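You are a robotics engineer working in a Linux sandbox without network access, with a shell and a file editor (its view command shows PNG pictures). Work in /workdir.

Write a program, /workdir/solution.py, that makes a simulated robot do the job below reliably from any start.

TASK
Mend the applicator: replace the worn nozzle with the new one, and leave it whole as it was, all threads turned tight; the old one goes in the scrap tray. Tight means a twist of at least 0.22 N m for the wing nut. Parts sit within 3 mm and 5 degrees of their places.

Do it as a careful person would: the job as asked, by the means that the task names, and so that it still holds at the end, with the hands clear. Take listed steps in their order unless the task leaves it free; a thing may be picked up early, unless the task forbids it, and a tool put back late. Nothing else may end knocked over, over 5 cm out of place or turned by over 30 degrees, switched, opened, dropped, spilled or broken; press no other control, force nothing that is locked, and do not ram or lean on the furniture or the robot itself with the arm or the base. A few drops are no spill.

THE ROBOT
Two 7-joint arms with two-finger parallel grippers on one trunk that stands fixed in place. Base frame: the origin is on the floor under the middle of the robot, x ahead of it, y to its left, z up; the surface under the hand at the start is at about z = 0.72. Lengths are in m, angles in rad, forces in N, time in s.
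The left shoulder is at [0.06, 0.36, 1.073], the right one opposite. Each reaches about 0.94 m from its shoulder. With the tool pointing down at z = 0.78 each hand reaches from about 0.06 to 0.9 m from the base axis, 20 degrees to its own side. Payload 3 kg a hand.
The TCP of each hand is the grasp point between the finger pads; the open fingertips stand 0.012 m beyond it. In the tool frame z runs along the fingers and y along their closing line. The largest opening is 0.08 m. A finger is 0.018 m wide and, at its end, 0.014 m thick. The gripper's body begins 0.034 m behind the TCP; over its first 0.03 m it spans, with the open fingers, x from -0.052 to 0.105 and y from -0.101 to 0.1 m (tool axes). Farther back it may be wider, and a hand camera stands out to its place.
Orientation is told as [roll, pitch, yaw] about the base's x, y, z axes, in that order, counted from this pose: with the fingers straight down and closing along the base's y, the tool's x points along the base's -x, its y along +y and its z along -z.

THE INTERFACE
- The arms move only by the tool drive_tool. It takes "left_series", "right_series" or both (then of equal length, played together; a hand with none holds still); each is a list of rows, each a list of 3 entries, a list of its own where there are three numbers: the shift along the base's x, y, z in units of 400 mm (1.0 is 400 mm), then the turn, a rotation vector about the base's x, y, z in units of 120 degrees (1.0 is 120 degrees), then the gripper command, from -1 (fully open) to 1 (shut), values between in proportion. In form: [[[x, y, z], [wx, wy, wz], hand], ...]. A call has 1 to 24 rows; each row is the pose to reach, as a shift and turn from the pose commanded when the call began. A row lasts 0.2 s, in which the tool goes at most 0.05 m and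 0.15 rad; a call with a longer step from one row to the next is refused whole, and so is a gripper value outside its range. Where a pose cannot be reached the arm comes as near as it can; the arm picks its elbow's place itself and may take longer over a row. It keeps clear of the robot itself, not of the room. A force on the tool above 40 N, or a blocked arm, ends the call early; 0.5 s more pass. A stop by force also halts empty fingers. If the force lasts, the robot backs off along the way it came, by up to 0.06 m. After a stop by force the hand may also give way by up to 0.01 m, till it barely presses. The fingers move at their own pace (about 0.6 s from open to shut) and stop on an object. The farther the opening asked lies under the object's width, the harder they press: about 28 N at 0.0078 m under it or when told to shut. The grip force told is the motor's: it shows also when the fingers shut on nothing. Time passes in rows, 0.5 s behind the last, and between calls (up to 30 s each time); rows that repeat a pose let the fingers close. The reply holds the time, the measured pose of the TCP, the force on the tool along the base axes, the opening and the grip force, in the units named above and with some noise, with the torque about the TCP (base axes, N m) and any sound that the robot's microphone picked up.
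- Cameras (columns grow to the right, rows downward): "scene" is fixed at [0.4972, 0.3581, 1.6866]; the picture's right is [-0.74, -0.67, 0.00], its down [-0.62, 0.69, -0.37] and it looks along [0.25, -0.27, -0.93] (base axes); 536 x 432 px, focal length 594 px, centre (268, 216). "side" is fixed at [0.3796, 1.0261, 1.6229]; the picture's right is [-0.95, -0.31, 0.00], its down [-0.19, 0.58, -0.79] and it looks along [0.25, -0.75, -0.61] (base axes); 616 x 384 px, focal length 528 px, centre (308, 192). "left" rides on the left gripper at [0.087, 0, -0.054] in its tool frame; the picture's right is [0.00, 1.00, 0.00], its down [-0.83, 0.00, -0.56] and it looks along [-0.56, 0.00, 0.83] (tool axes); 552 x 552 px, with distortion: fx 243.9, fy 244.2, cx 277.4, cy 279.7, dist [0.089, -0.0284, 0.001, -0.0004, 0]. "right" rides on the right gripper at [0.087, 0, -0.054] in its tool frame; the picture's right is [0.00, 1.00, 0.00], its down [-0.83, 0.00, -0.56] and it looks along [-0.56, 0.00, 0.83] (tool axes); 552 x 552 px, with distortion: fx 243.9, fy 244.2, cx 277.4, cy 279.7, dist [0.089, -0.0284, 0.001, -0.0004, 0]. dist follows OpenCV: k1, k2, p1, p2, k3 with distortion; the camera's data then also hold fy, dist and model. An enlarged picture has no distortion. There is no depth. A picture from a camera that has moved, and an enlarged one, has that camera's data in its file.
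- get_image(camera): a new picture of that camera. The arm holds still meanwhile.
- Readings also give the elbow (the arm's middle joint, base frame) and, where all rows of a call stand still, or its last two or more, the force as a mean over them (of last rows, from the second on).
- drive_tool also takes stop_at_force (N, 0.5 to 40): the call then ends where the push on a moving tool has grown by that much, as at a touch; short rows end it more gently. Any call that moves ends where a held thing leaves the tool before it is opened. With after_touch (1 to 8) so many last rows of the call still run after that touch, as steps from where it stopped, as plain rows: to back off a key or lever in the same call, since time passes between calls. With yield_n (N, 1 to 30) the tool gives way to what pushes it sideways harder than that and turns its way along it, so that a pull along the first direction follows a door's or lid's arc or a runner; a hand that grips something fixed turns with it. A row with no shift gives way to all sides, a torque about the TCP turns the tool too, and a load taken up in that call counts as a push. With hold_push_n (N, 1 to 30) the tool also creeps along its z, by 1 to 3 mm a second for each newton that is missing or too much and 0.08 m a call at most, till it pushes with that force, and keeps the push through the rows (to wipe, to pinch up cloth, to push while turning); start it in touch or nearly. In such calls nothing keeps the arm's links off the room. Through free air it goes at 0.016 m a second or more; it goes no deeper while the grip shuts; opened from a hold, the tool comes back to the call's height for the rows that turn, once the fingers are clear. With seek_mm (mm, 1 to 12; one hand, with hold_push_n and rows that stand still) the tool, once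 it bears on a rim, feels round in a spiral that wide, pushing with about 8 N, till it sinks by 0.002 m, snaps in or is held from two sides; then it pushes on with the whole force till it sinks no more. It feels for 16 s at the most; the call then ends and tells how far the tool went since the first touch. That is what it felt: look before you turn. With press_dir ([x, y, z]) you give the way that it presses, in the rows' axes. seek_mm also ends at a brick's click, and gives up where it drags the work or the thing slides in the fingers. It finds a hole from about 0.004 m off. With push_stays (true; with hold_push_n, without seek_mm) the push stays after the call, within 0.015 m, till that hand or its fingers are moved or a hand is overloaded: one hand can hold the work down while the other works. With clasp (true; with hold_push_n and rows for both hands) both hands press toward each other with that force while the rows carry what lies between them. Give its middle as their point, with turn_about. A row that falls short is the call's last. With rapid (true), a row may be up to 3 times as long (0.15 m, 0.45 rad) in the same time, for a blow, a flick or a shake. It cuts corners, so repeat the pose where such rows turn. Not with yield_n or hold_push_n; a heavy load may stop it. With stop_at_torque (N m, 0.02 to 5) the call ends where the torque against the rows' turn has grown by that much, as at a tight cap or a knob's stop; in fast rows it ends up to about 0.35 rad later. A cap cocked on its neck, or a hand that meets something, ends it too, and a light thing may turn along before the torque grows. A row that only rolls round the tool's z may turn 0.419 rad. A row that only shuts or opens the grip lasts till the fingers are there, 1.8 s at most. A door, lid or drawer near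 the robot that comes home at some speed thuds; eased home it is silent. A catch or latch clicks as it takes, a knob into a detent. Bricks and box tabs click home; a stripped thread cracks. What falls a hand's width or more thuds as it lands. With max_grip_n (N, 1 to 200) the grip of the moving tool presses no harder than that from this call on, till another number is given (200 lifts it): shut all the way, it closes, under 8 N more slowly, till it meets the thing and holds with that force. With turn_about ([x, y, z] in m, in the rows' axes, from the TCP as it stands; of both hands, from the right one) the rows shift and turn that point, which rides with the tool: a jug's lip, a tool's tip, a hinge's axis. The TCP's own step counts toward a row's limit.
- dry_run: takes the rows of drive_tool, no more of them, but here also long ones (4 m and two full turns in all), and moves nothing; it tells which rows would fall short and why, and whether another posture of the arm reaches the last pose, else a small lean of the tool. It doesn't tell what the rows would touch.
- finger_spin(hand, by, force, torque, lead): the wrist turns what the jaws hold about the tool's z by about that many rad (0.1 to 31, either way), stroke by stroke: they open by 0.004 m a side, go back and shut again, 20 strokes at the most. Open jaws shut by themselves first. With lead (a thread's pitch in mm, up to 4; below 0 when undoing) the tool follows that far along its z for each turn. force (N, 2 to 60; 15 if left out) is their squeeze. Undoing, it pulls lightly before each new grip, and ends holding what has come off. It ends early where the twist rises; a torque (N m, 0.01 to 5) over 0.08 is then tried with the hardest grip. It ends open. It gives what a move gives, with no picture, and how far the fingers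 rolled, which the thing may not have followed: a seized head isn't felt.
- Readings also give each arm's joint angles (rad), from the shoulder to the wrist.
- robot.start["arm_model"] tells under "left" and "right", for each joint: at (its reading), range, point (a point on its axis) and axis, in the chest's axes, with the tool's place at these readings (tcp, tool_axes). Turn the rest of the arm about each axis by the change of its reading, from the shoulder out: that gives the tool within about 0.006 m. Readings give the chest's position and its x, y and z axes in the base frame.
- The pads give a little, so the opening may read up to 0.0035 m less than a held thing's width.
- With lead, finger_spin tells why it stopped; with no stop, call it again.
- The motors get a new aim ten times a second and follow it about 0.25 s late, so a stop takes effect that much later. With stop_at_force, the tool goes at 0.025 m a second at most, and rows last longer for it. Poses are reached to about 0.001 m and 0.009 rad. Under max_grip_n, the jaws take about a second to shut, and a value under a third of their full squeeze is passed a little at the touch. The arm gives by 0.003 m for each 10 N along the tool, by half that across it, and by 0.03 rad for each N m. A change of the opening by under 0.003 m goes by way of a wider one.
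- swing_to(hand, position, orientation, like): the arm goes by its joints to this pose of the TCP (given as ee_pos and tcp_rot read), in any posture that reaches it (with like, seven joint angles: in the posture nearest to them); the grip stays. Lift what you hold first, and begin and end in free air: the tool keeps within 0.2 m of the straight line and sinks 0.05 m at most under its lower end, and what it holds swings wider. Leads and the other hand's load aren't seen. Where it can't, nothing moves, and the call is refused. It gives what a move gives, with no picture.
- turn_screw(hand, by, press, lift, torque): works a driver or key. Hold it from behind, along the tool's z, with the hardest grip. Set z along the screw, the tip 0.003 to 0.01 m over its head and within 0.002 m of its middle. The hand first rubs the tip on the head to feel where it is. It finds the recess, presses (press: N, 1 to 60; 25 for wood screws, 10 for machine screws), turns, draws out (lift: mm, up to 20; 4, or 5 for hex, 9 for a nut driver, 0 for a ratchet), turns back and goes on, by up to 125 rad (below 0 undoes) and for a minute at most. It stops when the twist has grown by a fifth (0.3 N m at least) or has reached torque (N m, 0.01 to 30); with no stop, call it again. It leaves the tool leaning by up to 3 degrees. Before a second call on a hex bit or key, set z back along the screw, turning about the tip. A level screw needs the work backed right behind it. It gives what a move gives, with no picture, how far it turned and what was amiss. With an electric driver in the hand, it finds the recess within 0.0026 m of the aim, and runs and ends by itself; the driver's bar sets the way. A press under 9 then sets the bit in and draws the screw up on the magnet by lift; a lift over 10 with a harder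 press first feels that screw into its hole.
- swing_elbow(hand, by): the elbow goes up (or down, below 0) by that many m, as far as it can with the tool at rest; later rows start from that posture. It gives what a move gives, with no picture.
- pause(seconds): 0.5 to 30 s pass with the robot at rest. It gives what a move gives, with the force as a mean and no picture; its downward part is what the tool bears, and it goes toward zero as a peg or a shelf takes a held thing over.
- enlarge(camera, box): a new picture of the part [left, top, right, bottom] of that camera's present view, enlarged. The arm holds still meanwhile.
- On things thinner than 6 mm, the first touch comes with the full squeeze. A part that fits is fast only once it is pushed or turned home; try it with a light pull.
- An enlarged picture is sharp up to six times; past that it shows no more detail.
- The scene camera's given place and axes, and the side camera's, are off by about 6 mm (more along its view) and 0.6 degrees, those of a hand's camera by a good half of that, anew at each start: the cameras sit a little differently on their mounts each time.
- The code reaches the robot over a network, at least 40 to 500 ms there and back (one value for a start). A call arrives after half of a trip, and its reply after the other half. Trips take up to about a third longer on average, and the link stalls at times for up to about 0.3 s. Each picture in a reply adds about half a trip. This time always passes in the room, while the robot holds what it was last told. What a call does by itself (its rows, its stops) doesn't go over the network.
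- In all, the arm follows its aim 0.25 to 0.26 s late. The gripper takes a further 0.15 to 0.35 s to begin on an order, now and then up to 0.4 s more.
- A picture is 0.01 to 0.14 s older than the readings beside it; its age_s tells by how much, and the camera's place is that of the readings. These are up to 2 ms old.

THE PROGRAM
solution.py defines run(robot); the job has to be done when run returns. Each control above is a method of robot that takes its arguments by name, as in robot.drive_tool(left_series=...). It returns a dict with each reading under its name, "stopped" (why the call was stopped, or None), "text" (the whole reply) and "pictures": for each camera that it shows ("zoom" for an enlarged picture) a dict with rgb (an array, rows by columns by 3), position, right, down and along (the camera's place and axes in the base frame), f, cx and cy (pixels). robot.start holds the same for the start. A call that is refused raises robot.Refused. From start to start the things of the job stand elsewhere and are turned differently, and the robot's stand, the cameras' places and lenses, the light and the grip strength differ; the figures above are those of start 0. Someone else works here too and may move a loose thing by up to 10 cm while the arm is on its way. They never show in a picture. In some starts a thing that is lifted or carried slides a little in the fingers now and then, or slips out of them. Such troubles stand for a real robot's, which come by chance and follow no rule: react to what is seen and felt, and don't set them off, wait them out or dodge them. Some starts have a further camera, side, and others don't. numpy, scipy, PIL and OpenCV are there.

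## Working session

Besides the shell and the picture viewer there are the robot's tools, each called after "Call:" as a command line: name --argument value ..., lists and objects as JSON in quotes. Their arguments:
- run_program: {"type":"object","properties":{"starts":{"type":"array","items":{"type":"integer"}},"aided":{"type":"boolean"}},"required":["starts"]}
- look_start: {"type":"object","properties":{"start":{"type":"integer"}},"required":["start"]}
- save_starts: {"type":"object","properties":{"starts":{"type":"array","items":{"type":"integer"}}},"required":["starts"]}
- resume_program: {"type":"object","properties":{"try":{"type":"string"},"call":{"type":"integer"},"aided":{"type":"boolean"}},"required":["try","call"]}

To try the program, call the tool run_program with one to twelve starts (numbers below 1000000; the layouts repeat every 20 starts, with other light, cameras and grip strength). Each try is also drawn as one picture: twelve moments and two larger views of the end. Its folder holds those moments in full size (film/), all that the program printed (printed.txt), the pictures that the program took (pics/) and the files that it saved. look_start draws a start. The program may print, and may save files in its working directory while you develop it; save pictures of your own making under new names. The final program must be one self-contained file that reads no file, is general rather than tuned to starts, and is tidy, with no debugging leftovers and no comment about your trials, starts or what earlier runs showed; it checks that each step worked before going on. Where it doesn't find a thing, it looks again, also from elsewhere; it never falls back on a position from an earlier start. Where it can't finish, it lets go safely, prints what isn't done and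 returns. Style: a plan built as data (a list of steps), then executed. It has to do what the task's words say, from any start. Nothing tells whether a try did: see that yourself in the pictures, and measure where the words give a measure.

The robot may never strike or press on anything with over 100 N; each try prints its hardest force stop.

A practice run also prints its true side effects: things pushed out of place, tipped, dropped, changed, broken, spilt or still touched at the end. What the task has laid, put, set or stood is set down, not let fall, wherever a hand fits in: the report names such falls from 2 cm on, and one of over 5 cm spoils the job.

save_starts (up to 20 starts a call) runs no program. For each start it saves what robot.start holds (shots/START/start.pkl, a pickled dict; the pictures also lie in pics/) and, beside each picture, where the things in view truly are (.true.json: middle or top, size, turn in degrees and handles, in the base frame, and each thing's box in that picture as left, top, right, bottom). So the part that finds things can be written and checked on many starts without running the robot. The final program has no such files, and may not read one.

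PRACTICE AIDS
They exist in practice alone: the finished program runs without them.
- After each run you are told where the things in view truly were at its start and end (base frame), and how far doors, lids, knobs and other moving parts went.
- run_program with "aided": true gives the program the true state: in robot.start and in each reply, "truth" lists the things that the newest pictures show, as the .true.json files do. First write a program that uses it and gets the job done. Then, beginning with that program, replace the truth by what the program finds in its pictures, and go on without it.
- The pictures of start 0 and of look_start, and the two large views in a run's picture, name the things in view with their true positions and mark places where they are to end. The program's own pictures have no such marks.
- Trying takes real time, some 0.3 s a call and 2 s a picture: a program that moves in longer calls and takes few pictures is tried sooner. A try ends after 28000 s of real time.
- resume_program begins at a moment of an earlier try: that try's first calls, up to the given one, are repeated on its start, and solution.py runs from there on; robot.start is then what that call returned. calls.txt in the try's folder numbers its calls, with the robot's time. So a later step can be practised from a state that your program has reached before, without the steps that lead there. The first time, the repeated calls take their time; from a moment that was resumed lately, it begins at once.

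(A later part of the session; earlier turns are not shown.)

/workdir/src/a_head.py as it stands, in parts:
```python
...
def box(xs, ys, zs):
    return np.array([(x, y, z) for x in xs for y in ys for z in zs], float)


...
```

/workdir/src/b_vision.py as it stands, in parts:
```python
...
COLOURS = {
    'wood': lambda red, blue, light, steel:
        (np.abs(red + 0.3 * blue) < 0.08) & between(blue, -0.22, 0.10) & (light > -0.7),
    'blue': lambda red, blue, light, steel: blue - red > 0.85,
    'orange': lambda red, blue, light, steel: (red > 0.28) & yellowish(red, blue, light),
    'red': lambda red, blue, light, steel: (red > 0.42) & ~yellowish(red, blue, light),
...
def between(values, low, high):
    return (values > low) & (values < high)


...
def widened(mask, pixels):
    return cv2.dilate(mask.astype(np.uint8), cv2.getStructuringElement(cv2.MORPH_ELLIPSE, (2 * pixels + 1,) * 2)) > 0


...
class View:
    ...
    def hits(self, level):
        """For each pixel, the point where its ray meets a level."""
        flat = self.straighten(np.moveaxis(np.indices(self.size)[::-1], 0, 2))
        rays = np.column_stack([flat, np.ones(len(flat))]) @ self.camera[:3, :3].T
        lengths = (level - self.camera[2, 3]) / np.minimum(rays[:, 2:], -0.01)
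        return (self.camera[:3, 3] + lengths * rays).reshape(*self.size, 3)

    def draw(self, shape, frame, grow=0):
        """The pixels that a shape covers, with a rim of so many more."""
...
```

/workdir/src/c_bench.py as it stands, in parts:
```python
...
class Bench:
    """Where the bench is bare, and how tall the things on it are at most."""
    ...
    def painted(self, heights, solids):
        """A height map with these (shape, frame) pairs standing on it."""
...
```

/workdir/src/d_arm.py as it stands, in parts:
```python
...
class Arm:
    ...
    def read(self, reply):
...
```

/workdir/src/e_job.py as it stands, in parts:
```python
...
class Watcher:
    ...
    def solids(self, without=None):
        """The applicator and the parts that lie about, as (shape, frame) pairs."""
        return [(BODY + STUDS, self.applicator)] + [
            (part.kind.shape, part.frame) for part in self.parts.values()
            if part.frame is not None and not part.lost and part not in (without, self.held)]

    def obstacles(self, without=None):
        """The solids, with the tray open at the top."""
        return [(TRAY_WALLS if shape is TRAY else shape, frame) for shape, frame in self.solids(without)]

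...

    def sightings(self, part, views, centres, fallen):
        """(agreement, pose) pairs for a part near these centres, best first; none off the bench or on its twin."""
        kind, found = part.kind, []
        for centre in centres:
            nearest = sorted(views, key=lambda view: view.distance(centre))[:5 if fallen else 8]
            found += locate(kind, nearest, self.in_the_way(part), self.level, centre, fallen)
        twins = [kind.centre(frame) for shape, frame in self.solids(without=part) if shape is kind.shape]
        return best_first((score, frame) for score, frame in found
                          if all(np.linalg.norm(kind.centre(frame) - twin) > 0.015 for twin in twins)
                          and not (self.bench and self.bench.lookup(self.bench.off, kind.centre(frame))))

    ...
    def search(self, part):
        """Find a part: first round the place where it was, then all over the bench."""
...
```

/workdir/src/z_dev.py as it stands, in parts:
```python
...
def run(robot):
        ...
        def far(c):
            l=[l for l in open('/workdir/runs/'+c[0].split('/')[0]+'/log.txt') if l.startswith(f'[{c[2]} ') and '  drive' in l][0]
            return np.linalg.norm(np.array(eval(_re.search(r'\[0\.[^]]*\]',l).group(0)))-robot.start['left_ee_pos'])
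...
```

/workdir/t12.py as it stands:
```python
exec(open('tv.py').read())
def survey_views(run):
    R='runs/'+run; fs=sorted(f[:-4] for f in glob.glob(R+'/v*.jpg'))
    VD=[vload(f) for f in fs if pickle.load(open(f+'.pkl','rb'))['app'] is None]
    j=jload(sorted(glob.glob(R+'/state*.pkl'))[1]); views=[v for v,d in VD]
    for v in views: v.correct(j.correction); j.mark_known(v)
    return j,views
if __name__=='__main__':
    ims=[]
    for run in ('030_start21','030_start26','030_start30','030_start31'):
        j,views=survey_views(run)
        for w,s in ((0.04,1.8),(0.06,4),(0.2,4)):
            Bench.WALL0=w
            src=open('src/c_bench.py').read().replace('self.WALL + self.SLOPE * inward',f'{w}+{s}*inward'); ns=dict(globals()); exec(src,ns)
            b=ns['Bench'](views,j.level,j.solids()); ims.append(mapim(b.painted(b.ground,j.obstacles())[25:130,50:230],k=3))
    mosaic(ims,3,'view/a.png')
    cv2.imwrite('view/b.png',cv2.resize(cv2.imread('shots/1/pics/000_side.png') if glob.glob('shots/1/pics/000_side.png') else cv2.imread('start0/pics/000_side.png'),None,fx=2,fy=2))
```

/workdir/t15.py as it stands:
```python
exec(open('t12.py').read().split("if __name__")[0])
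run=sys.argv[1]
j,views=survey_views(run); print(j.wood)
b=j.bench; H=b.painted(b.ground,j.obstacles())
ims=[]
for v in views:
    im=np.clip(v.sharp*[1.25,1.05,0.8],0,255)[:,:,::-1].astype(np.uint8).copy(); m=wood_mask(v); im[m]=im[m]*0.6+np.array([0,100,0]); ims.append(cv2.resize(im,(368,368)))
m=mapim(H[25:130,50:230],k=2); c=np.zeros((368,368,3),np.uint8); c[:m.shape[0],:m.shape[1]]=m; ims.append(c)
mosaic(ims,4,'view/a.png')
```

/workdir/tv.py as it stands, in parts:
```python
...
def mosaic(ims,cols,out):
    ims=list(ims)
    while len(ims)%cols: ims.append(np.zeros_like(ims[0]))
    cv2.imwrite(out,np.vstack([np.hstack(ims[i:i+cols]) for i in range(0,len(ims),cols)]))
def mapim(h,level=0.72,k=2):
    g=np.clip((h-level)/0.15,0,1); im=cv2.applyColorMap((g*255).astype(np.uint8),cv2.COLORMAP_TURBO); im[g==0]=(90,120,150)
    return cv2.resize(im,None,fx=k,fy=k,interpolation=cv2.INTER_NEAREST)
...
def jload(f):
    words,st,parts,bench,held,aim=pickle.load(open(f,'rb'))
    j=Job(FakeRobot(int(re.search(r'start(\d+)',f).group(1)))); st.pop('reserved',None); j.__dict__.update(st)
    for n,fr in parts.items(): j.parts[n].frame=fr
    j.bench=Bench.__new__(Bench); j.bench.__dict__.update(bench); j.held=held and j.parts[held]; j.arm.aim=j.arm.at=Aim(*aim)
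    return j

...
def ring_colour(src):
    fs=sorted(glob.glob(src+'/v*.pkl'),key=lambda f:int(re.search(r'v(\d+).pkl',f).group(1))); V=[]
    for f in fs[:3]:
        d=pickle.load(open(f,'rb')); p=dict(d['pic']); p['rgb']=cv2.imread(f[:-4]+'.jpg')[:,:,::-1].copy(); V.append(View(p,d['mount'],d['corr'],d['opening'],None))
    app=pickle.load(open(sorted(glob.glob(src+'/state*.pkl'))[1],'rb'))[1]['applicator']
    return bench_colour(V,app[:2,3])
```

View /workdir/view/a.png

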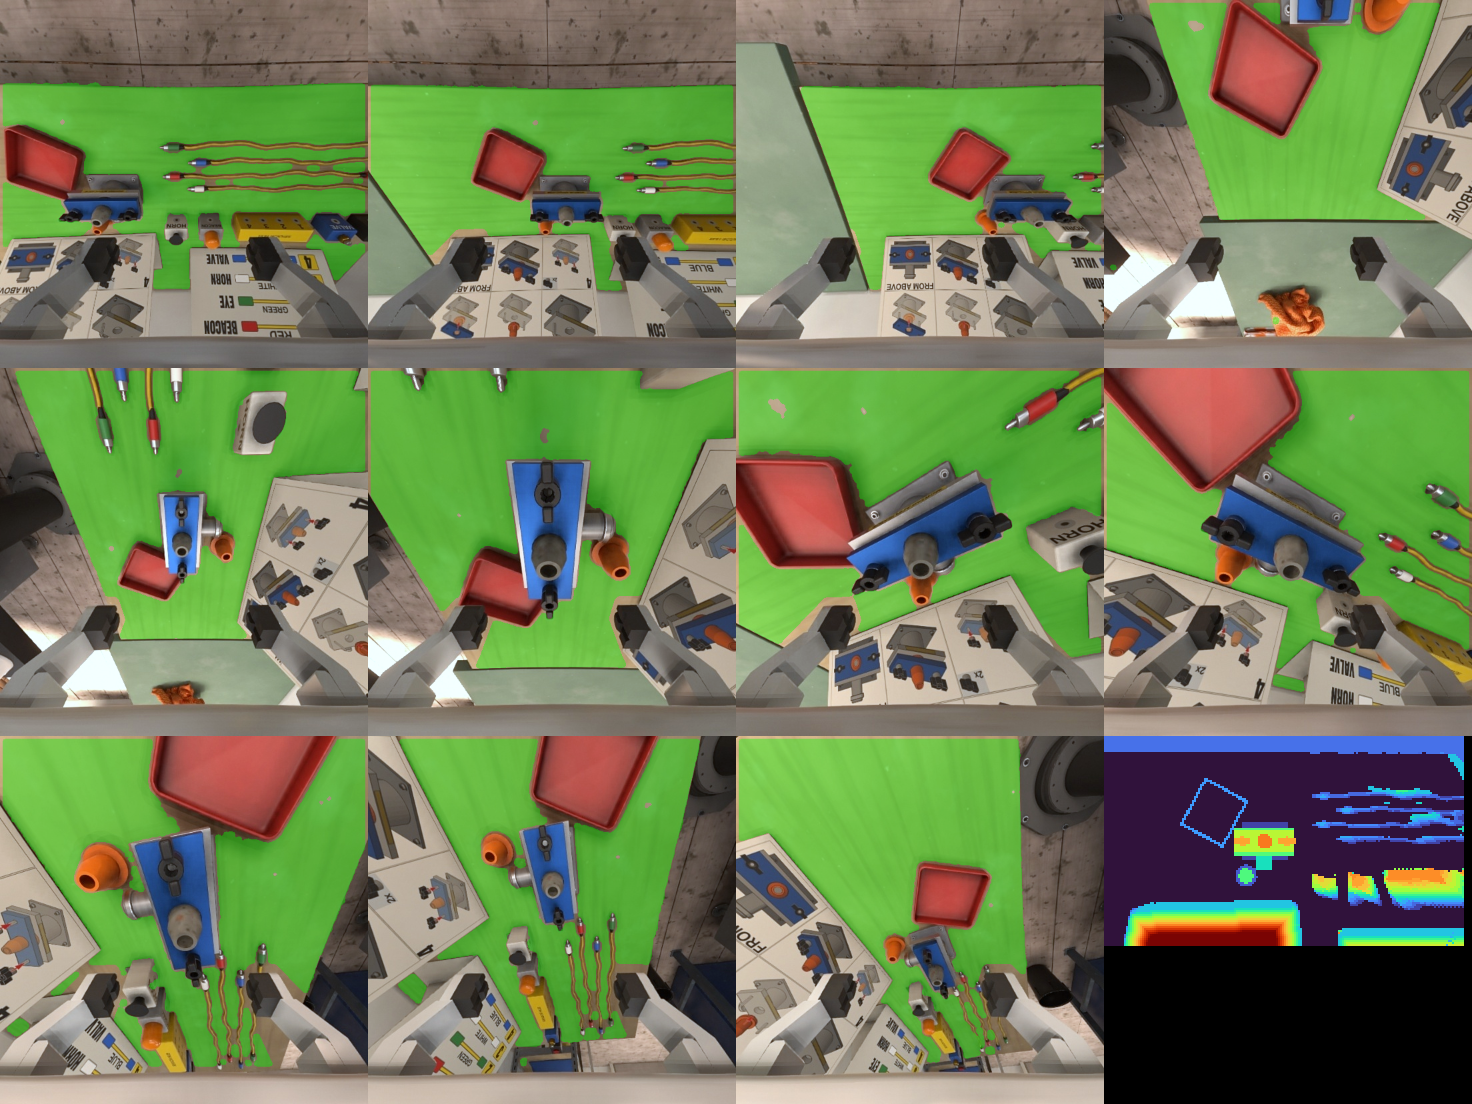

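Call:
run_program --starts '[200,201,202,203,204,205,206,207,208,209,210,211]'

```text
start 200: the program ran to its end; ended at 50 s after 27 calls; force stops 0; side effects: none; picture: runs/038_start200/film.png
truly, at the start (base frame, m): new nozzle middle [0.615, 0.142, 0.75], turned -66.0 degrees; clamp plate middle [0.735, 0.25, 0.794], turned -90.0 degrees; wing nut middle [0.735, 0.306, 0.813], turned -90.0 degrees; wing nut middle [0.735, 0.194, 0.813], turned -90.0 degrees; worn nozzle middle [0.735, 0.25, 0.803], turned -90.0 degrees; scrap top [0.768, 0.087, 0.724], turned 143.0 degrees; green plug middle [0.621, 0.395, 0.727], turned 1.0 degrees; blue plug middle [0.657, 0.455, 0.727], turned 1.0 degrees; red plug middle [0.693, 0.395, 0.727], turned 1.0 degrees; white plug middle [0.729, 0.455, 0.727], turned 1.0 degrees
truly, at the end (base frame, m): new nozzle middle [0.615, 0.142, 0.75], turned -66.0 degrees; clamp plate middle [0.735, 0.25, 0.794], turned -90.0 degrees; wing nut middle [0.735, 0.306, 0.813], turned -90.0 degrees; wing nut middle [0.735, 0.194, 0.813], turned -90.0 degrees; worn nozzle middle [0.735, 0.25, 0.803], turned -90.0 degrees; scrap top [0.768, 0.087, 0.724], turned 143.0 degrees; green plug middle [0.621, 0.395, 0.727], turned 1.0 degrees; red plug middle [0.693, 0.395, 0.727], turned 1.0 degrees; blue plug middle [0.657, 0.455, 0.727], turned 1.0 degrees; white plug middle [0.729, 0.455, 0.727], turned 1.0 degrees

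start 201: the program ran to its end; ended at 49 s after 27 calls; force stops 0; side effects: none; picture: runs/038_start201/film.png
truly, at the start (base frame, m): new nozzle middle [0.671, 0.253, 0.75], turned 94.0 degrees; clamp plate middle [0.735, 0.25, 0.794], turned -90.0 degrees; wing nut middle [0.735, 0.306, 0.813], turned -90.0 degrees; wing nut middle [0.735, 0.194, 0.813], turned -90.0 degrees; worn nozzle middle [0.735, 0.25, 0.803], turned -90.0 degrees; scrap top [0.718, -0.011, 0.724], turned -116.0 degrees; green plug middle [0.621, 0.395, 0.727], turned 1.0 degrees; blue plug middle [0.657, 0.455, 0.727], turned 1.0 degrees
truly, at the end (base frame, m): new nozzle middle [0.671, 0.253, 0.75], turned 94.0 degrees; clamp plate middle [0.735, 0.25, 0.794], turned -90.0 degrees; wing nut middle [0.735, 0.306, 0.813], turned -90.0 degrees; wing nut middle [0.735, 0.194, 0.813], turned -90.0 degrees; worn nozzle middle [0.735, 0.25, 0.803], turned -90.0 degrees; scrap top [0.718, -0.011, 0.724], turned -116.0 degrees; green plug middle [0.621, 0.395, 0.727], turned 1.0 degrees; red plug middle [0.693, 0.395, 0.727], turned 1.0 degrees; blue plug middle [0.657, 0.455, 0.727], turned 1.0 degrees; white plug middle [0.729, 0.455, 0.727], turned 1.0 degrees

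start 202: the program ran to its end; ended at 43 s after 27 calls; force stops 0; side effects: none; picture: runs/038_start202/film.png
truly, at the start (base frame, m): new nozzle middle [0.604, 0.245, 0.75], turned 86.0 degrees; clamp plate middle [0.735, 0.25, 0.794], turned -90.0 degrees; wing nut middle [0.735, 0.306, 0.813], turned -90.0 degrees; wing nut middle [0.735, 0.194, 0.813], turned -90.0 degrees; worn nozzle middle [0.735, 0.25, 0.803], turned -90.0 degrees; scrap top [0.615, -0.032, 0.724], turned -73.0 degrees; green plug middle [0.621, 0.395, 0.727], turned 1.0 degrees; blue plug middle [0.657, 0.455, 0.727], turned 1.0 degrees; red plug middle [0.693, 0.395, 0.727], turned 1.0 degrees; white plug middle [0.729, 0.455, 0.727], turned 1.0 degrees; scrap tray middle [0.615, -0.032, 0.735], turned -73.0 degrees
truly, at the end (base frame, m): new nozzle middle [0.604, 0.245, 0.75], turned 86.0 degrees; clamp plate middle [0.735, 0.25, 0.794], turned -90.0 degrees; wing nut middle [0.735, 0.306, 0.813], turned -90.0 degrees; wing nut middle [0.735, 0.194, 0.813], turned -90.0 degrees; worn nozzle middle [0.735, 0.25, 0.803], turned -90.0 degrees; scrap top [0.615, -0.032, 0.724], turned -73.0 degrees; green plug middle [0.621, 0.395, 0.727], turned 1.0 degrees; red plug middle [0.693, 0.395, 0.727], turned 1.0 degrees; blue plug middle [0.657, 0.455, 0.727], turned 1.0 degrees; white plug middle [0.729, 0.455, 0.727], turned 1.0 degrees

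start 203: the program ran to its end; ended at 53 s after 27 calls; force stops 0; side effects: none; picture: runs/038_start203/film.png
truly, at the start (base frame, m): new nozzle middle [0.599, 0.075, 0.75], turned -39.0 degrees; clamp plate middle [0.735, 0.2, 0.794], turned -90.0 degrees; wing nut middle [0.735, 0.256, 0.813], turned -90.0 degrees; wing nut middle [0.735, 0.144, 0.813], turned -90.0 degrees; worn nozzle middle [0.735, 0.2, 0.803], turned -90.0 degrees; scrap top [0.738, -0.128, 0.724], turned -78.0 degrees; green plug middle [0.621, 0.345, 0.727], turned 1.0 degrees; blue plug middle [0.657, 0.405, 0.727], turned 1.0 degrees; red plug middle [0.693, 0.345, 0.727], turned 1.0 degrees; scrap tray middle [0.738, -0.128, 0.735], turned -78.0 degrees; white plug middle [0.729, 0.405, 0.727], turned 1.0 degrees
truly, at the end (base frame, m): new nozzle middle [0.599, 0.075, 0.75], turned -39.0 degrees; clamp plate middle [0.735, 0.2, 0.794], turned -90.0 degrees; wing nut middle [0.735, 0.256, 0.813], turned -90.0 degrees; wing nut middle [0.735, 0.144, 0.813], turned -90.0 degrees; worn nozzle middle [0.735, 0.2, 0.803], turned -90.0 degrees; scrap top [0.738, -0.128, 0.724], turned -78.0 degrees; green plug middle [0.621, 0.345, 0.727], turned 1.0 degrees; blue plug middle [0.657, 0.405, 0.727], turned 1.0 degrees; red plug middle [0.693, 0.345, 0.727], turned 1.0 degrees; white plug middle [0.729, 0.405, 0.727], turned 1.0 degrees

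start 204: the program ran to its end; ended at 53 s after 27 calls; force stops 0; side effects: none; picture: runs/038_start204/film.png
truly, at the start (base frame, m): new nozzle middle [0.66, 0.202, 0.75], turned -78.0 degrees; clamp plate middle [0.735, 0.2, 0.794], turned -90.0 degrees; wing nut middle [0.735, 0.256, 0.813], turned -90.0 degrees; wing nut middle [0.735, 0.144, 0.813], turned -90.0 degrees; worn nozzle middle [0.735, 0.2, 0.803], turned -90.0 degrees; scrap top [0.656, -0.15, 0.724], turned -89.0 degrees; scrap tray middle [0.656, -0.15, 0.735], turned -89.0 degrees; green plug middle [0.621, 0.345, 0.727], turned 1.0 degrees; blue plug middle [0.657, 0.405, 0.727], turned 1.0 degrees; red plug middle [0.693, 0.345, 0.727], turned 1.0 degrees; white plug middle [0.729, 0.405, 0.727], turned 1.0 degrees
truly, at the end (base frame, m): new nozzle middle [0.66, 0.202, 0.75], turned -78.0 degrees; clamp plate middle [0.735, 0.2, 0.794], turned -90.0 degrees; wing nut middle [0.735, 0.256, 0.813], turned -90.0 degrees; wing nut middle [0.735, 0.144, 0.813], turned -90.0 degrees; worn nozzle middle [0.735, 0.2, 0.803], turned -90.0 degrees; scrap top [0.656, -0.15, 0.724], turned -89.0 degrees; green plug middle [0.621, 0.345, 0.727], turned 1.0 degrees; blue plug middle [0.657, 0.405, 0.727], turned 1.0 degrees; red plug middle [0.693, 0.345, 0.727], turned 1.0 degrees; white plug middle [0.729, 0.405, 0.727], turned 1.0 degrees

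start 205: the program ran to its end; ended at 45 s after 27 calls; force stops 0; side effects: none; picture: runs/038_start205/film.png
truly, at the start (base frame, m): new nozzle middle [0.631, 0.017, 0.75], turned -139.0 degrees; clamp plate middle [0.735, 0.2, 0.794], turned -90.0 degrees; wing nut middle [0.735, 0.256, 0.813], turned -90.0 degrees; wing nut middle [0.735, 0.144, 0.813], turned -90.0 degrees; worn nozzle middle [0.735, 0.2, 0.803], turned -90.0 degrees; scrap top [0.667, -0.133, 0.724], turned -76.0 degrees; green plug middle [0.621, 0.345, 0.727], turned 1.0 degrees; blue plug middle [0.657, 0.405, 0.727], turned 1.0 degrees; red plug middle [0.693, 0.345, 0.727], turned 1.0 degrees; white plug middle [0.729, 0.405, 0.727], turned 1.0 degrees; scrap tray middle [0.667, -0.133, 0.735], turned -76.0 degrees
truly, at the end (base frame, m): new nozzle middle [0.631, 0.017, 0.75], turned -139.0 degrees; clamp plate middle [0.735, 0.2, 0.794], turned -90.0 degrees; wing nut middle [0.735, 0.256, 0.813], turned -90.0 degrees; wing nut middle [0.735, 0.144, 0.813], turned -90.0 degrees; worn nozzle middle [0.735, 0.2, 0.803], turned -90.0 degrees; scrap top [0.667, -0.133, 0.724], turned -76.0 degrees; green plug middle [0.621, 0.345, 0.727], turned 1.0 degrees; blue plug middle [0.657, 0.405, 0.727], turned 1.0 degrees; red plug middle [0.693, 0.345, 0.727], turned 1.0 degrees; white plug middle [0.729, 0.405, 0.727], turned 1.0 degrees

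start 206: the program ran to its end; ended at 45 s after 27 calls; force stops 0; side effects: none; picture: runs/038_start206/film.png
truly, at the start (base frame, m): new nozzle middle [0.656, 0.097, 0.75], turned 133.0 degrees; clamp plate middle [0.735, 0.15, 0.794], turned -90.0 degrees; wing nut middle [0.735, 0.206, 0.813], turned -90.0 degrees; wing nut middle [0.735, 0.094, 0.813], turned -90.0 degrees; worn nozzle middle [0.735, 0.15, 0.803], turned -90.0 degrees; scrap top [0.748, -0.142, 0.724], turned -132.0 degrees; green plug middle [0.621, 0.295, 0.727], turned 1.0 degrees; blue plug middle [0.657, 0.355, 0.727], turned 1.0 degrees; red plug middle [0.693, 0.295, 0.727], turned 1.0 degrees; white plug middle [0.729, 0.355, 0.727], turned 1.0 degrees
truly, at the end (base frame, m): new nozzle middle [0.656, 0.097, 0.75], turned 133.0 degrees; clamp plate middle [0.735, 0.15, 0.794], turned -90.0 degrees; wing nut middle [0.735, 0.206, 0.813], turned -90.0 degrees; wing nut middle [0.735, 0.094, 0.813], turned -90.0 degrees; worn nozzle middle [0.735, 0.15, 0.803], turned -90.0 degrees; scrap top [0.748, -0.142, 0.724], turned -132.0 degrees; green plug middle [0.621, 0.295, 0.727], turned 1.0 degrees; blue plug middle [0.657, 0.355, 0.727], turned 1.0 degrees; red plug middle [0.693, 0.295, 0.727], turned 1.0 degrees; white plug middle [0.729, 0.355, 0.727], turned 1.0 degrees

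start 207: the program ran to its end; ended at 45 s after 27 calls; force stops 0; side effects: none; picture: runs/038_start207/film.png
truly, at the start (base frame, m): new nozzle middle [0.609, 0.202, 0.75], turned 147.0 degrees; clamp plate middle [0.735, 0.15, 0.794], turned -90.0 degrees; wing nut middle [0.735, 0.206, 0.813], turned -90.0 degrees; wing nut middle [0.735, 0.094, 0.813], turned -90.0 degrees; worn nozzle middle [0.735, 0.15, 0.803], turned -90.0 degrees; scrap top [0.707, -0.003, 0.724], turned 63.0 degrees; green plug middle [0.621, 0.295, 0.727], turned 1.0 degrees; blue plug middle [0.657, 0.355, 0.727], turned 1.0 degrees; red plug middle [0.693, 0.295, 0.727], turned 1.0 degrees; white plug middle [0.729, 0.355, 0.727], turned 1.0 degrees; scrap tray middle [0.707, -0.003, 0.735], turned 63.0 degrees
truly, at the end (base frame, m): new nozzle middle [0.609, 0.202, 0.75], turned 147.0 degrees; clamp plate middle [0.735, 0.15, 0.794], turned -90.0 degrees; wing nut middle [0.735, 0.206, 0.813], turned -90.0 degrees; wing nut middle [0.735, 0.094, 0.813], turned -90.0 degrees; worn nozzle middle [0.735, 0.15, 0.803], turned -90.0 degrees; scrap top [0.707, -0.003, 0.724], turned 63.0 degrees; green plug middle [0.621, 0.295, 0.727], turned 1.0 degrees; blue plug middle [0.657, 0.355, 0.727], turned 1.0 degrees; red plug middle [0.693, 0.295, 0.727], turned 1.0 degrees; white plug middle [0.729, 0.355, 0.727], turned 1.0 degrees

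start 208: the program ran to its end; ended at 47 s after 27 calls; force stops 0; side effects: none; picture: runs/038_start208/film.png
truly, at the start (base frame, m): new nozzle middle [0.818, 0.065, 0.75], turned -74.0 degrees; clamp plate middle [0.735, 0.2, 0.794], turned -90.0 degrees; wing nut middle [0.735, 0.256, 0.813], turned -90.0 degrees; wing nut middle [0.735, 0.144, 0.813], turned -90.0 degrees; worn nozzle middle [0.735, 0.2, 0.803], turned -90.0 degrees; scrap top [0.789, -0.122, 0.724], turned -121.0 degrees; green plug middle [0.621, 0.345, 0.727], turned 1.0 degrees; blue plug middle [0.657, 0.405, 0.727], turned 1.0 degrees; red plug middle [0.693, 0.345, 0.727], turned 1.0 degrees; white plug middle [0.729, 0.405, 0.727], turned 1.0 degrees
truly, at the end (base frame, m): new nozzle middle [0.818, 0.065, 0.75], turned -74.0 degrees; clamp plate middle [0.735, 0.2, 0.794], turned -90.0 degrees; wing nut middle [0.735, 0.256, 0.813], turned -90.0 degrees; wing nut middle [0.735, 0.144, 0.813], turned -90.0 degrees; worn nozzle middle [0.735, 0.2, 0.803], turned -90.0 degrees; scrap top [0.789, -0.122, 0.724], turned -121.0 degrees; green plug middle [0.621, 0.345, 0.727], turned 1.0 degrees; blue plug middle [0.657, 0.405, 0.727], turned 1.0 degrees; red plug middle [0.693, 0.345, 0.727], turned 1.0 degrees; white plug middle [0.729, 0.405, 0.727], turned 1.0 degrees

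start 209: the program ran to its end; ended at 47 s after 27 calls; force stops 0; side effects: none; picture: runs/038_start209/film.png
truly, at the start (base frame, m): new nozzle middle [0.595, 0.208, 0.75], turned 135.0 degrees; clamp plate middle [0.735, 0.2, 0.794], turned -90.0 degrees; wing nut middle [0.735, 0.256, 0.813], turned -90.0 degrees; wing nut middle [0.735, 0.144, 0.813], turned -90.0 degrees; worn nozzle middle [0.735, 0.2, 0.803], turned -90.0 degrees; scrap top [0.714, -0.054, 0.724], turned -55.0 degrees; green plug middle [0.621, 0.345, 0.727], turned 1.0 degrees; blue plug middle [0.657, 0.405, 0.727], turned 1.0 degrees; scrap tray middle [0.714, -0.054, 0.735], turned -55.0 degrees; red plug middle [0.693, 0.345, 0.727], turned 1.0 degrees
truly, at the end (base frame, m): new nozzle middle [0.595, 0.208, 0.75], turned 135.0 degrees; clamp plate middle [0.735, 0.2, 0.794], turned -90.0 degrees; wing nut middle [0.735, 0.256, 0.813], turned -90.0 degrees; wing nut middle [0.735, 0.144, 0.813], turned -90.0 degrees; worn nozzle middle [0.735, 0.2, 0.803], turned -90.0 degrees; scrap top [0.714, -0.054, 0.724], turned -55.0 degrees; green plug middle [0.621, 0.345, 0.727], turned 1.0 degrees; blue plug middle [0.657, 0.405, 0.727], turned 1.0 degrees; red plug middle [0.693, 0.345, 0.727], turned 1.0 degrees; white plug middle [0.729, 0.405, 0.727], turned 1.0 degrees

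start 210: the program ran to its end; ended at 55 s after 27 calls; force stops 0; side effects: none; picture: runs/038_start210/film.png
truly, at the start (base frame, m): new nozzle middle [0.77, 0.322, 0.75], turned -6.0 degrees; clamp plate middle [0.735, 0.2, 0.794], turned -90.0 degrees; wing nut middle [0.735, 0.256, 0.813], turned -90.0 degrees; wing nut middle [0.735, 0.144, 0.813], turned -90.0 degrees; worn nozzle middle [0.735, 0.2, 0.803], turned -90.0 degrees; scrap top [0.752, -0.095, 0.724], turned -83.0 degrees; green plug middle [0.621, 0.345, 0.727], turned 1.0 degrees; blue plug middle [0.657, 0.405, 0.727], turned 1.0 degrees; scrap tray middle [0.752, -0.095, 0.735], turned -83.0 degrees; red plug middle [0.693, 0.345, 0.727], turned 1.0 degrees; white plug middle [0.729, 0.405, 0.727], turned 1.0 degrees
truly, at the end (base frame, m): new nozzle middle [0.77, 0.322, 0.75], turned -6.0 degrees; clamp plate middle [0.735, 0.2, 0.794], turned -90.0 degrees; wing nut middle [0.735, 0.256, 0.813], turned -90.0 degrees; wing nut middle [0.735, 0.144, 0.813], turned -90.0 degrees; worn nozzle middle [0.735, 0.2, 0.803], turned -90.0 degrees; scrap top [0.752, -0.095, 0.724], turned -83.0 degrees; green plug middle [0.621, 0.345, 0.727], turned 1.0 degrees; blue plug middle [0.657, 0.405, 0.727], turned 1.0 degrees; red plug middle [0.693, 0.345, 0.727], turned 1.0 degrees; white plug middle [0.729, 0.405, 0.727], turned 1.0 degrees

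start 211: the program ran to its end; ended at 47 s after 27 calls; force stops 0; side effects: none; picture: runs/038_start211/film.png
truly, at the start (base frame, m): new nozzle middle [0.821, 0.103, 0.75], turned -131.0 degrees; clamp plate middle [0.735, 0.15, 0.794], turned -90.0 degrees; wing nut middle [0.735, 0.206, 0.813], turned -90.0 degrees; wing nut middle [0.735, 0.094, 0.813], turned -90.0 degrees; worn nozzle middle [0.735, 0.15, 0.803], turned -90.0 degrees; scrap top [0.663, 0.023, 0.724], turned 62.0 degrees; green plug middle [0.621, 0.295, 0.727], turned 1.0 degrees; blue plug middle [0.657, 0.355, 0.727], turned 1.0 degrees; scrap tray middle [0.663, 0.023, 0.735], turned 62.0 degrees; red plug middle [0.693, 0.295, 0.727], turned 1.0 degrees; white plug middle [0.729, 0.355, 0.727], turned 1.0 degrees
truly, at the end (base frame, m): new nozzle middle [0.821, 0.103, 0.75], turned -131.0 degrees; clamp plate middle [0.735, 0.15, 0.794], turned -90.0 degrees; wing nut middle [0.735, 0.206, 0.813], turned -90.0 degrees; wing nut middle [0.735, 0.094, 0.813], turned -90.0 degrees; worn nozzle middle [0.735, 0.15, 0.803], turned -90.0 degrees; scrap top [0.663, 0.023, 0.724], turned 62.0 degrees; green plug middle [0.621, 0.295, 0.727], turned 1.0 degrees; blue plug middle [0.657, 0.355, 0.727], turned 1.0 degrees; red plug middle [0.693, 0.295, 0.727], turned 1.0 degrees; white plug middle [0.729, 0.355, 0.727], turned 1.0 degrees; scrap tray middle [0.663, 0.023, 0.735], turned 62.0 degrees
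```

```bash
cd /workdir && cat > t21.py <<'EOF'
exec(open('tv.py').read())
ims=[]
for run in sorted(glob.glob('runs/%s_start*'%sys.argv[1])):
    j=jload(sorted(glob.glob(run+'/state*.pkl'))[1]); b=j.bench; w=j.wood
    m=mapim(b.painted(b.ground,j.obstacles())[15:130,40:220],k=2); cv2.putText(m,run[-3:],(4,14),0,0.5,(255,255,255),1); ims.append(m)
    print(run[5:],np.round(w),f'b-r {np.log(w[2]/w[0]):.2f}',f'level {j.level:.4f}',np.round(j.applicator[:2,3],4),[re.search(r'\(([\d.]+),',l).group(1) for l in open(run+'/log.txt') if 'sightings' in l],open(run+'/printed.txt').read()[:80])
mosaic(ims,4,'view/a.png')
EOF
python t21.py 038
```

```text
038_start200 [129. 102.  75.] b-r -0.54 level 0.7203 [0.7346 0.2508] ['0.95', '0.95'] 
038_start201 [138. 117.  90.] b-r -0.43 level 0.7202 [0.7347 0.2511] ['0.89', '0.94'] 
038_start202 [132. 114.  87.] b-r -0.41 level 0.7201 [0.7358 0.2499] ['0.96', '0.95'] 
038_start203 [136. 117.  95.] b-r -0.36 level 0.7201 [0.7358 0.1992] ['0.95', '0.94'] 
038_start204 [158. 113.  78.] b-r -0.70 level 0.7202 [0.7354 0.2005] ['0.91', '0.94'] 
038_start205 [138. 113.  86.] b-r -0.48 level 0.7202 [0.7341 0.2   ] ['0.96', '0.95'] 
038_start206 [141. 123. 102.] b-r -0.32 level 0.7203 [0.7352 0.1506] ['0.91', '0.94'] 
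038_start207 [171. 154. 125.] b-r -0.32 level 0.7202 [0.7351 0.1492] ['0.96', '0.96'] 
038_start208 [124. 104.  79.] b-r -0.45 level 0.7202 [0.7357 0.1995] ['0.98', '0.94'] 
038_start209 [121. 104.  83.] b-r -0.38 level 0.7201 [0.7347 0.2011] ['0.95', '0.94'] 
038_start210 [154. 126.  90.] b-r -0.54 level 0.7203 [0.7353 0.2001] ['0.96', '0.94'] 
038_start211 [175. 158. 130.] b-r -0.30 level 0.7203 [0.7354 0.149 ] ['0.94', '0.97'] 
```

View /workdir/view/a.png

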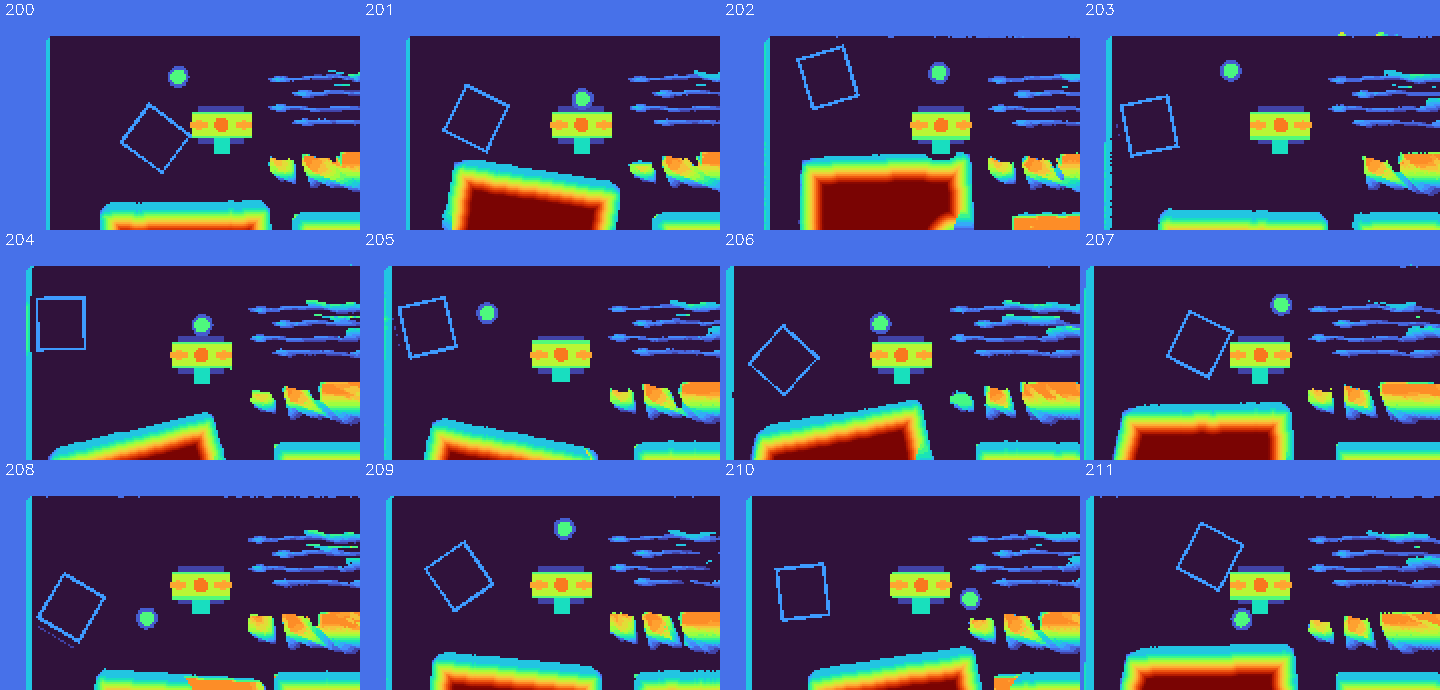

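```bash
cd /workdir && python t15.py 038_start203
```

```text
[136.36    117.46001  95.32   ]
```

View /workdir/view/a.png

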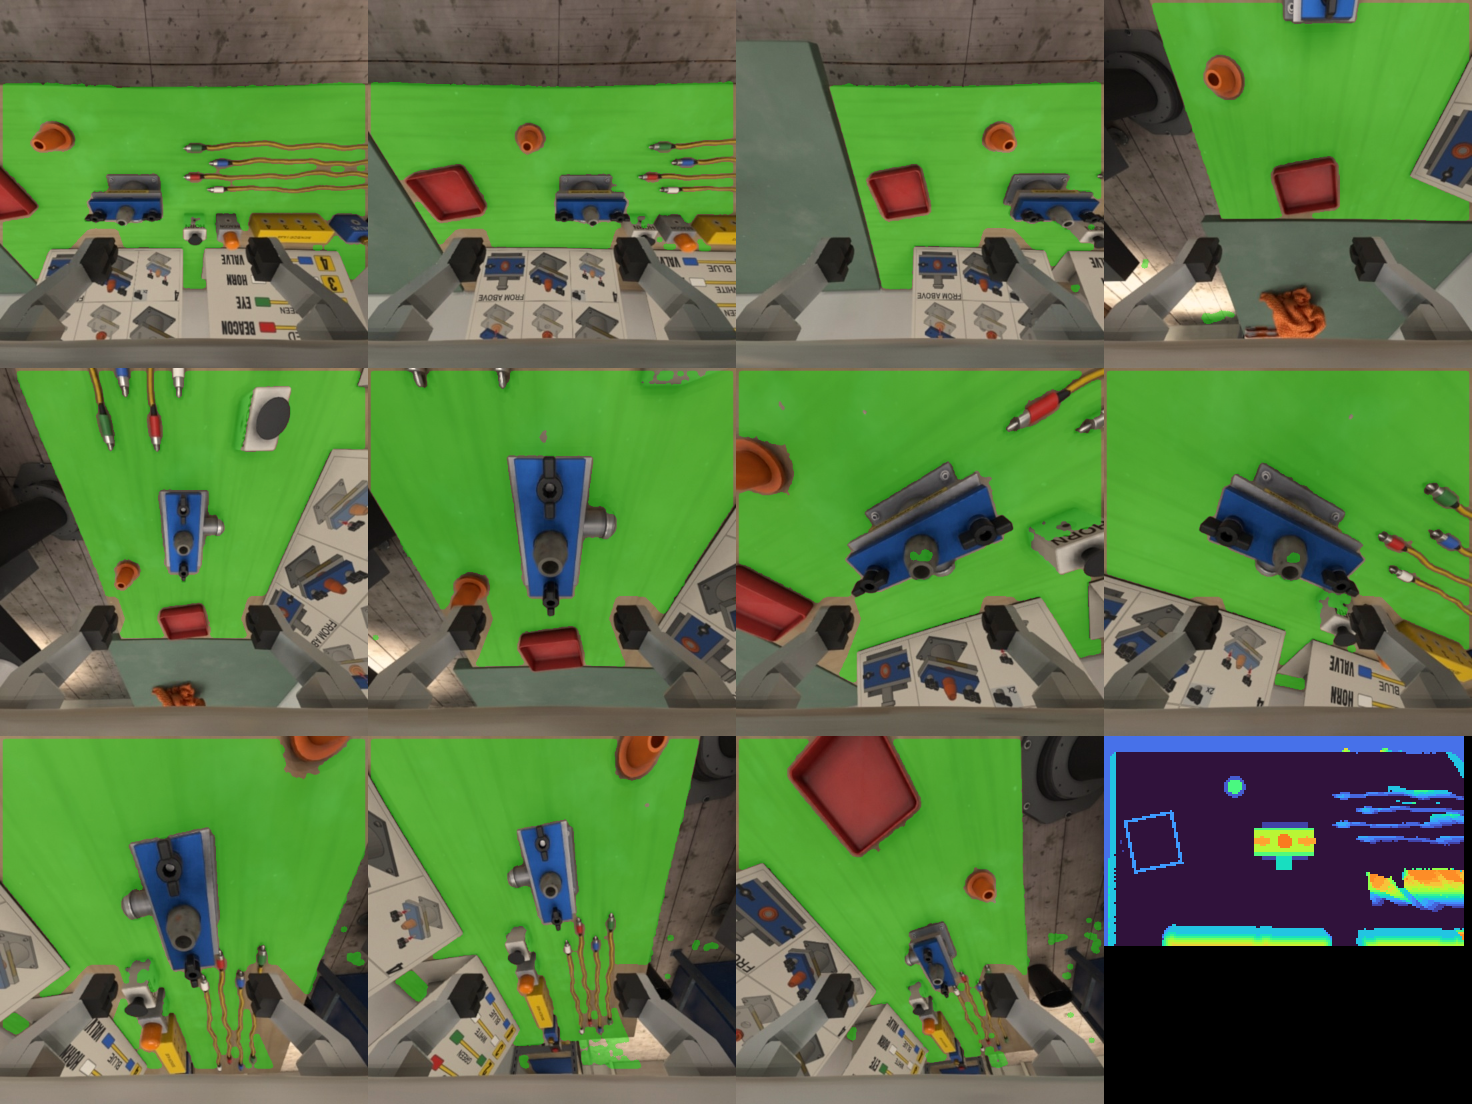

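```bash
cd /workdir && cat > t22.py <<'EOF'
exec(open('t12.py').read().split("if __name__")[0])
runs=sorted(glob.glob('runs/03[478]_start*')); half=int(sys.argv[1])
for run in runs[half::2]:
    j,views=survey_views(run[5:]); out=[]
    for top in (0.10,0.08,0.065,0.05,0.035):
        COLOURS['wood']=lambda red, blue, light, steel:(np.abs(red + 0.3 * blue) < 0.08) & between(blue, -0.22, top) & (light > -0.7)
        b=Bench(views,j.level,j.solids()); rel=b.spots-j.applicator[:2,3]; h=b.ground-j.level
        horn=between(rel[...,0],0.06,0.15)&between(rel[...,1],0.125,0.19)
        front=between(b.spots[...,0],0.53,0.76)&between(rel[...,1],-0.35,0.1)
        out.append(f'{(h[horn]>0).sum():3d}/{h[horn].max()*1000:3.0f}/{(h[front]>0).sum():<3d}')
    print(run[5:],' | '.join(out),flush=True)
EOF
(OMP_NUM_THREADS=1 timeout 550 python t22.py 0 > /tmp/o0 & OMP_NUM_THREADS=1 timeout 550 python t22.py 1 > /tmp/o1; wait); sort /tmp/o0 /tmp/o1
```

```text
034_start40 121/106/0   | 149/110/0   | 155/110/38  | 157/110/160 | 164/110/275
034_start42  79/ 60/0   | 125/106/0   | 141/106/15  | 164/110/98  | 171/110/218
034_start43  85/ 90/0   | 142/106/0   | 151/110/0   | 157/110/72  | 162/110/200
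034_start44 143/106/0   | 156/110/0   | 160/110/10  | 165/110/109 | 170/110/247
034_start45  89/ 60/0   | 145/106/0   | 158/106/37  | 165/110/128 | 172/110/272
034_start48 152/106/0   | 160/106/10  | 169/110/48  | 173/110/168 | 179/110/312
034_start49   0/  0/0   | 110/106/0   | 134/110/32  | 149/110/119 | 155/110/260
034_start50   0/  0/0   | 118/106/0   | 149/110/46  | 156/110/172 | 165/110/346
034_start52 124/101/0   | 161/110/0   | 166/110/27  | 179/110/92  | 191/110/236
034_start53 111/106/0   | 137/106/0   | 144/110/35  | 151/110/131 | 160/110/303
034_start54 105/106/0   | 132/110/0   | 142/110/14  | 154/110/110 | 159/110/264
034_start55 151/106/0   | 159/106/0   | 166/110/19  | 172/110/94  | 178/110/2022
037_start71 114/106/0   | 142/110/0   | 147/110/35  | 154/110/122 | 169/110/206
038_start200 135/106/0   | 151/106/0   | 156/106/1   | 157/106/84  | 162/110/200
038_start201 113/101/0   | 143/106/0   | 152/106/21  | 156/110/135 | 160/110/257
038_start202 134/106/0   | 158/110/0   | 169/110/47  | 175/110/157 | 182/110/282
038_start203   0/  0/0   | 120/ 98/0   | 141/106/36  | 160/110/140 | 173/110/262
038_start204 104/ 98/0   | 136/106/0   | 143/110/38  | 155/110/145 | 160/110/261
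038_start205 114/ 98/0   | 151/110/0   | 161/110/36  | 166/110/132 | 174/110/297
038_start206  85/ 72/0   | 116/106/0   | 134/106/30  | 141/110/115 | 152/110/259
038_start207 113/ 98/0   | 134/106/0   | 150/110/34  | 159/110/109 | 160/110/204
038_start208 149/110/0   | 160/110/0   | 165/110/48  | 169/110/152 | 176/110/299
038_start209 157/110/0   | 168/110/0   | 170/110/38  | 178/110/198 | 182/110/343
038_start210 115/106/0   | 149/110/27  | 152/110/118 | 161/110/235 | 169/110/418
038_start211 100/ 98/0   | 127/106/0   | 143/110/18  | 159/110/94  | 164/110/173
```

```bash
cd /workdir && cat > t23.py <<'EOF'
exec(open('t12.py').read().split("if __name__")[0])
runs=sorted(glob.glob('runs/03[478]_start*'))[::2]; Hh=[];Bb=[]
COLOURS['wood']=lambda red, blue, light, steel:(np.abs(red + 0.3 * blue) < 0.08) & between(blue, -0.22, 0.08) & (light > -0.7)
for run in runs:
    j,views=survey_views(run[5:]); b=Bench(views,j.level,j.solids()); ax,ay=j.applicator[:2,3]
    rel=b.spots-j.applicator[:2,3]; horn=between(rel[...,0],0.06,0.15)&between(rel[...,1],0.125,0.19)&(b.ground>j.level)
    s=rel[horn]; 
    if run==runs[0]: print(s.min(0),s.max(0))
    HB=[box((ax+0.078,ax+0.112),(ay+0.143,ay+0.167),(j.level+0.003,j.level+0.045))]
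    for v in views:
        T=np.stack(v.tones,2); hit=v.hits(j.level); occ=np.any([v.draw(sh,fr,grow=6) for sh,fr in j.solids()],0)|widened(v.blind,3)
        m=v.draw(HB,np.eye(4))&~occ; Hh.append(T[m][::3])
        m=between(hit[...,0],0.53,0.72)&between(hit[...,1]-ay,-0.35,0.1)&~occ; Bb.append(T[m][::20])
Hh=np.vstack(Hh);Bb=np.vstack(Bb); pickle.dump((Hh,Bb),open('hb.pkl','wb'))
def h2(X,i,k,r):
    h=np.histogram2d(X[:,k],X[:,i],bins=200,range=r)[0]; return (np.log1p(h)/np.log1p(h.max())*255).astype(np.uint8)[::-1]
ims=[]
for k,r in ((2,[(-0.8,0.6),(-0.2,0.3)]),(0,[(-0.2,0.2),(-0.2,0.3)])):
    im=np.dstack([np.zeros((200,200),np.uint8),h2(Bb,1,k,r),h2(Hh,1,k,r)]); im=cv2.resize(im,None,fx=3,fy=3,interpolation=0)
    for x in (0,0.05,0.1,0.15): cv2.line(im,(int((x+0.2)*1200),0),(int((x+0.2)*1200),600),(255,100,0),1)
    for y in np.arange(-0.6,0.61,0.2) if k==2 else (-0.1,0,0.1):
        yy=int(600-(y-r[0][0])/(r[0][1]-r[0][0])*600); cv2.line(im,(0,yy),(600,yy),(255,100,0),1); cv2.putText(im,f'{y:.1f}',(2,yy-2),0,0.4,(255,255,255))
    ims.append(im)
mosaic(ims,2,'view/a.png')
EOF
timeout 550 python t23.py
```

```text
[0.07541488 0.12982581] [0.14541488 0.18482581]
```

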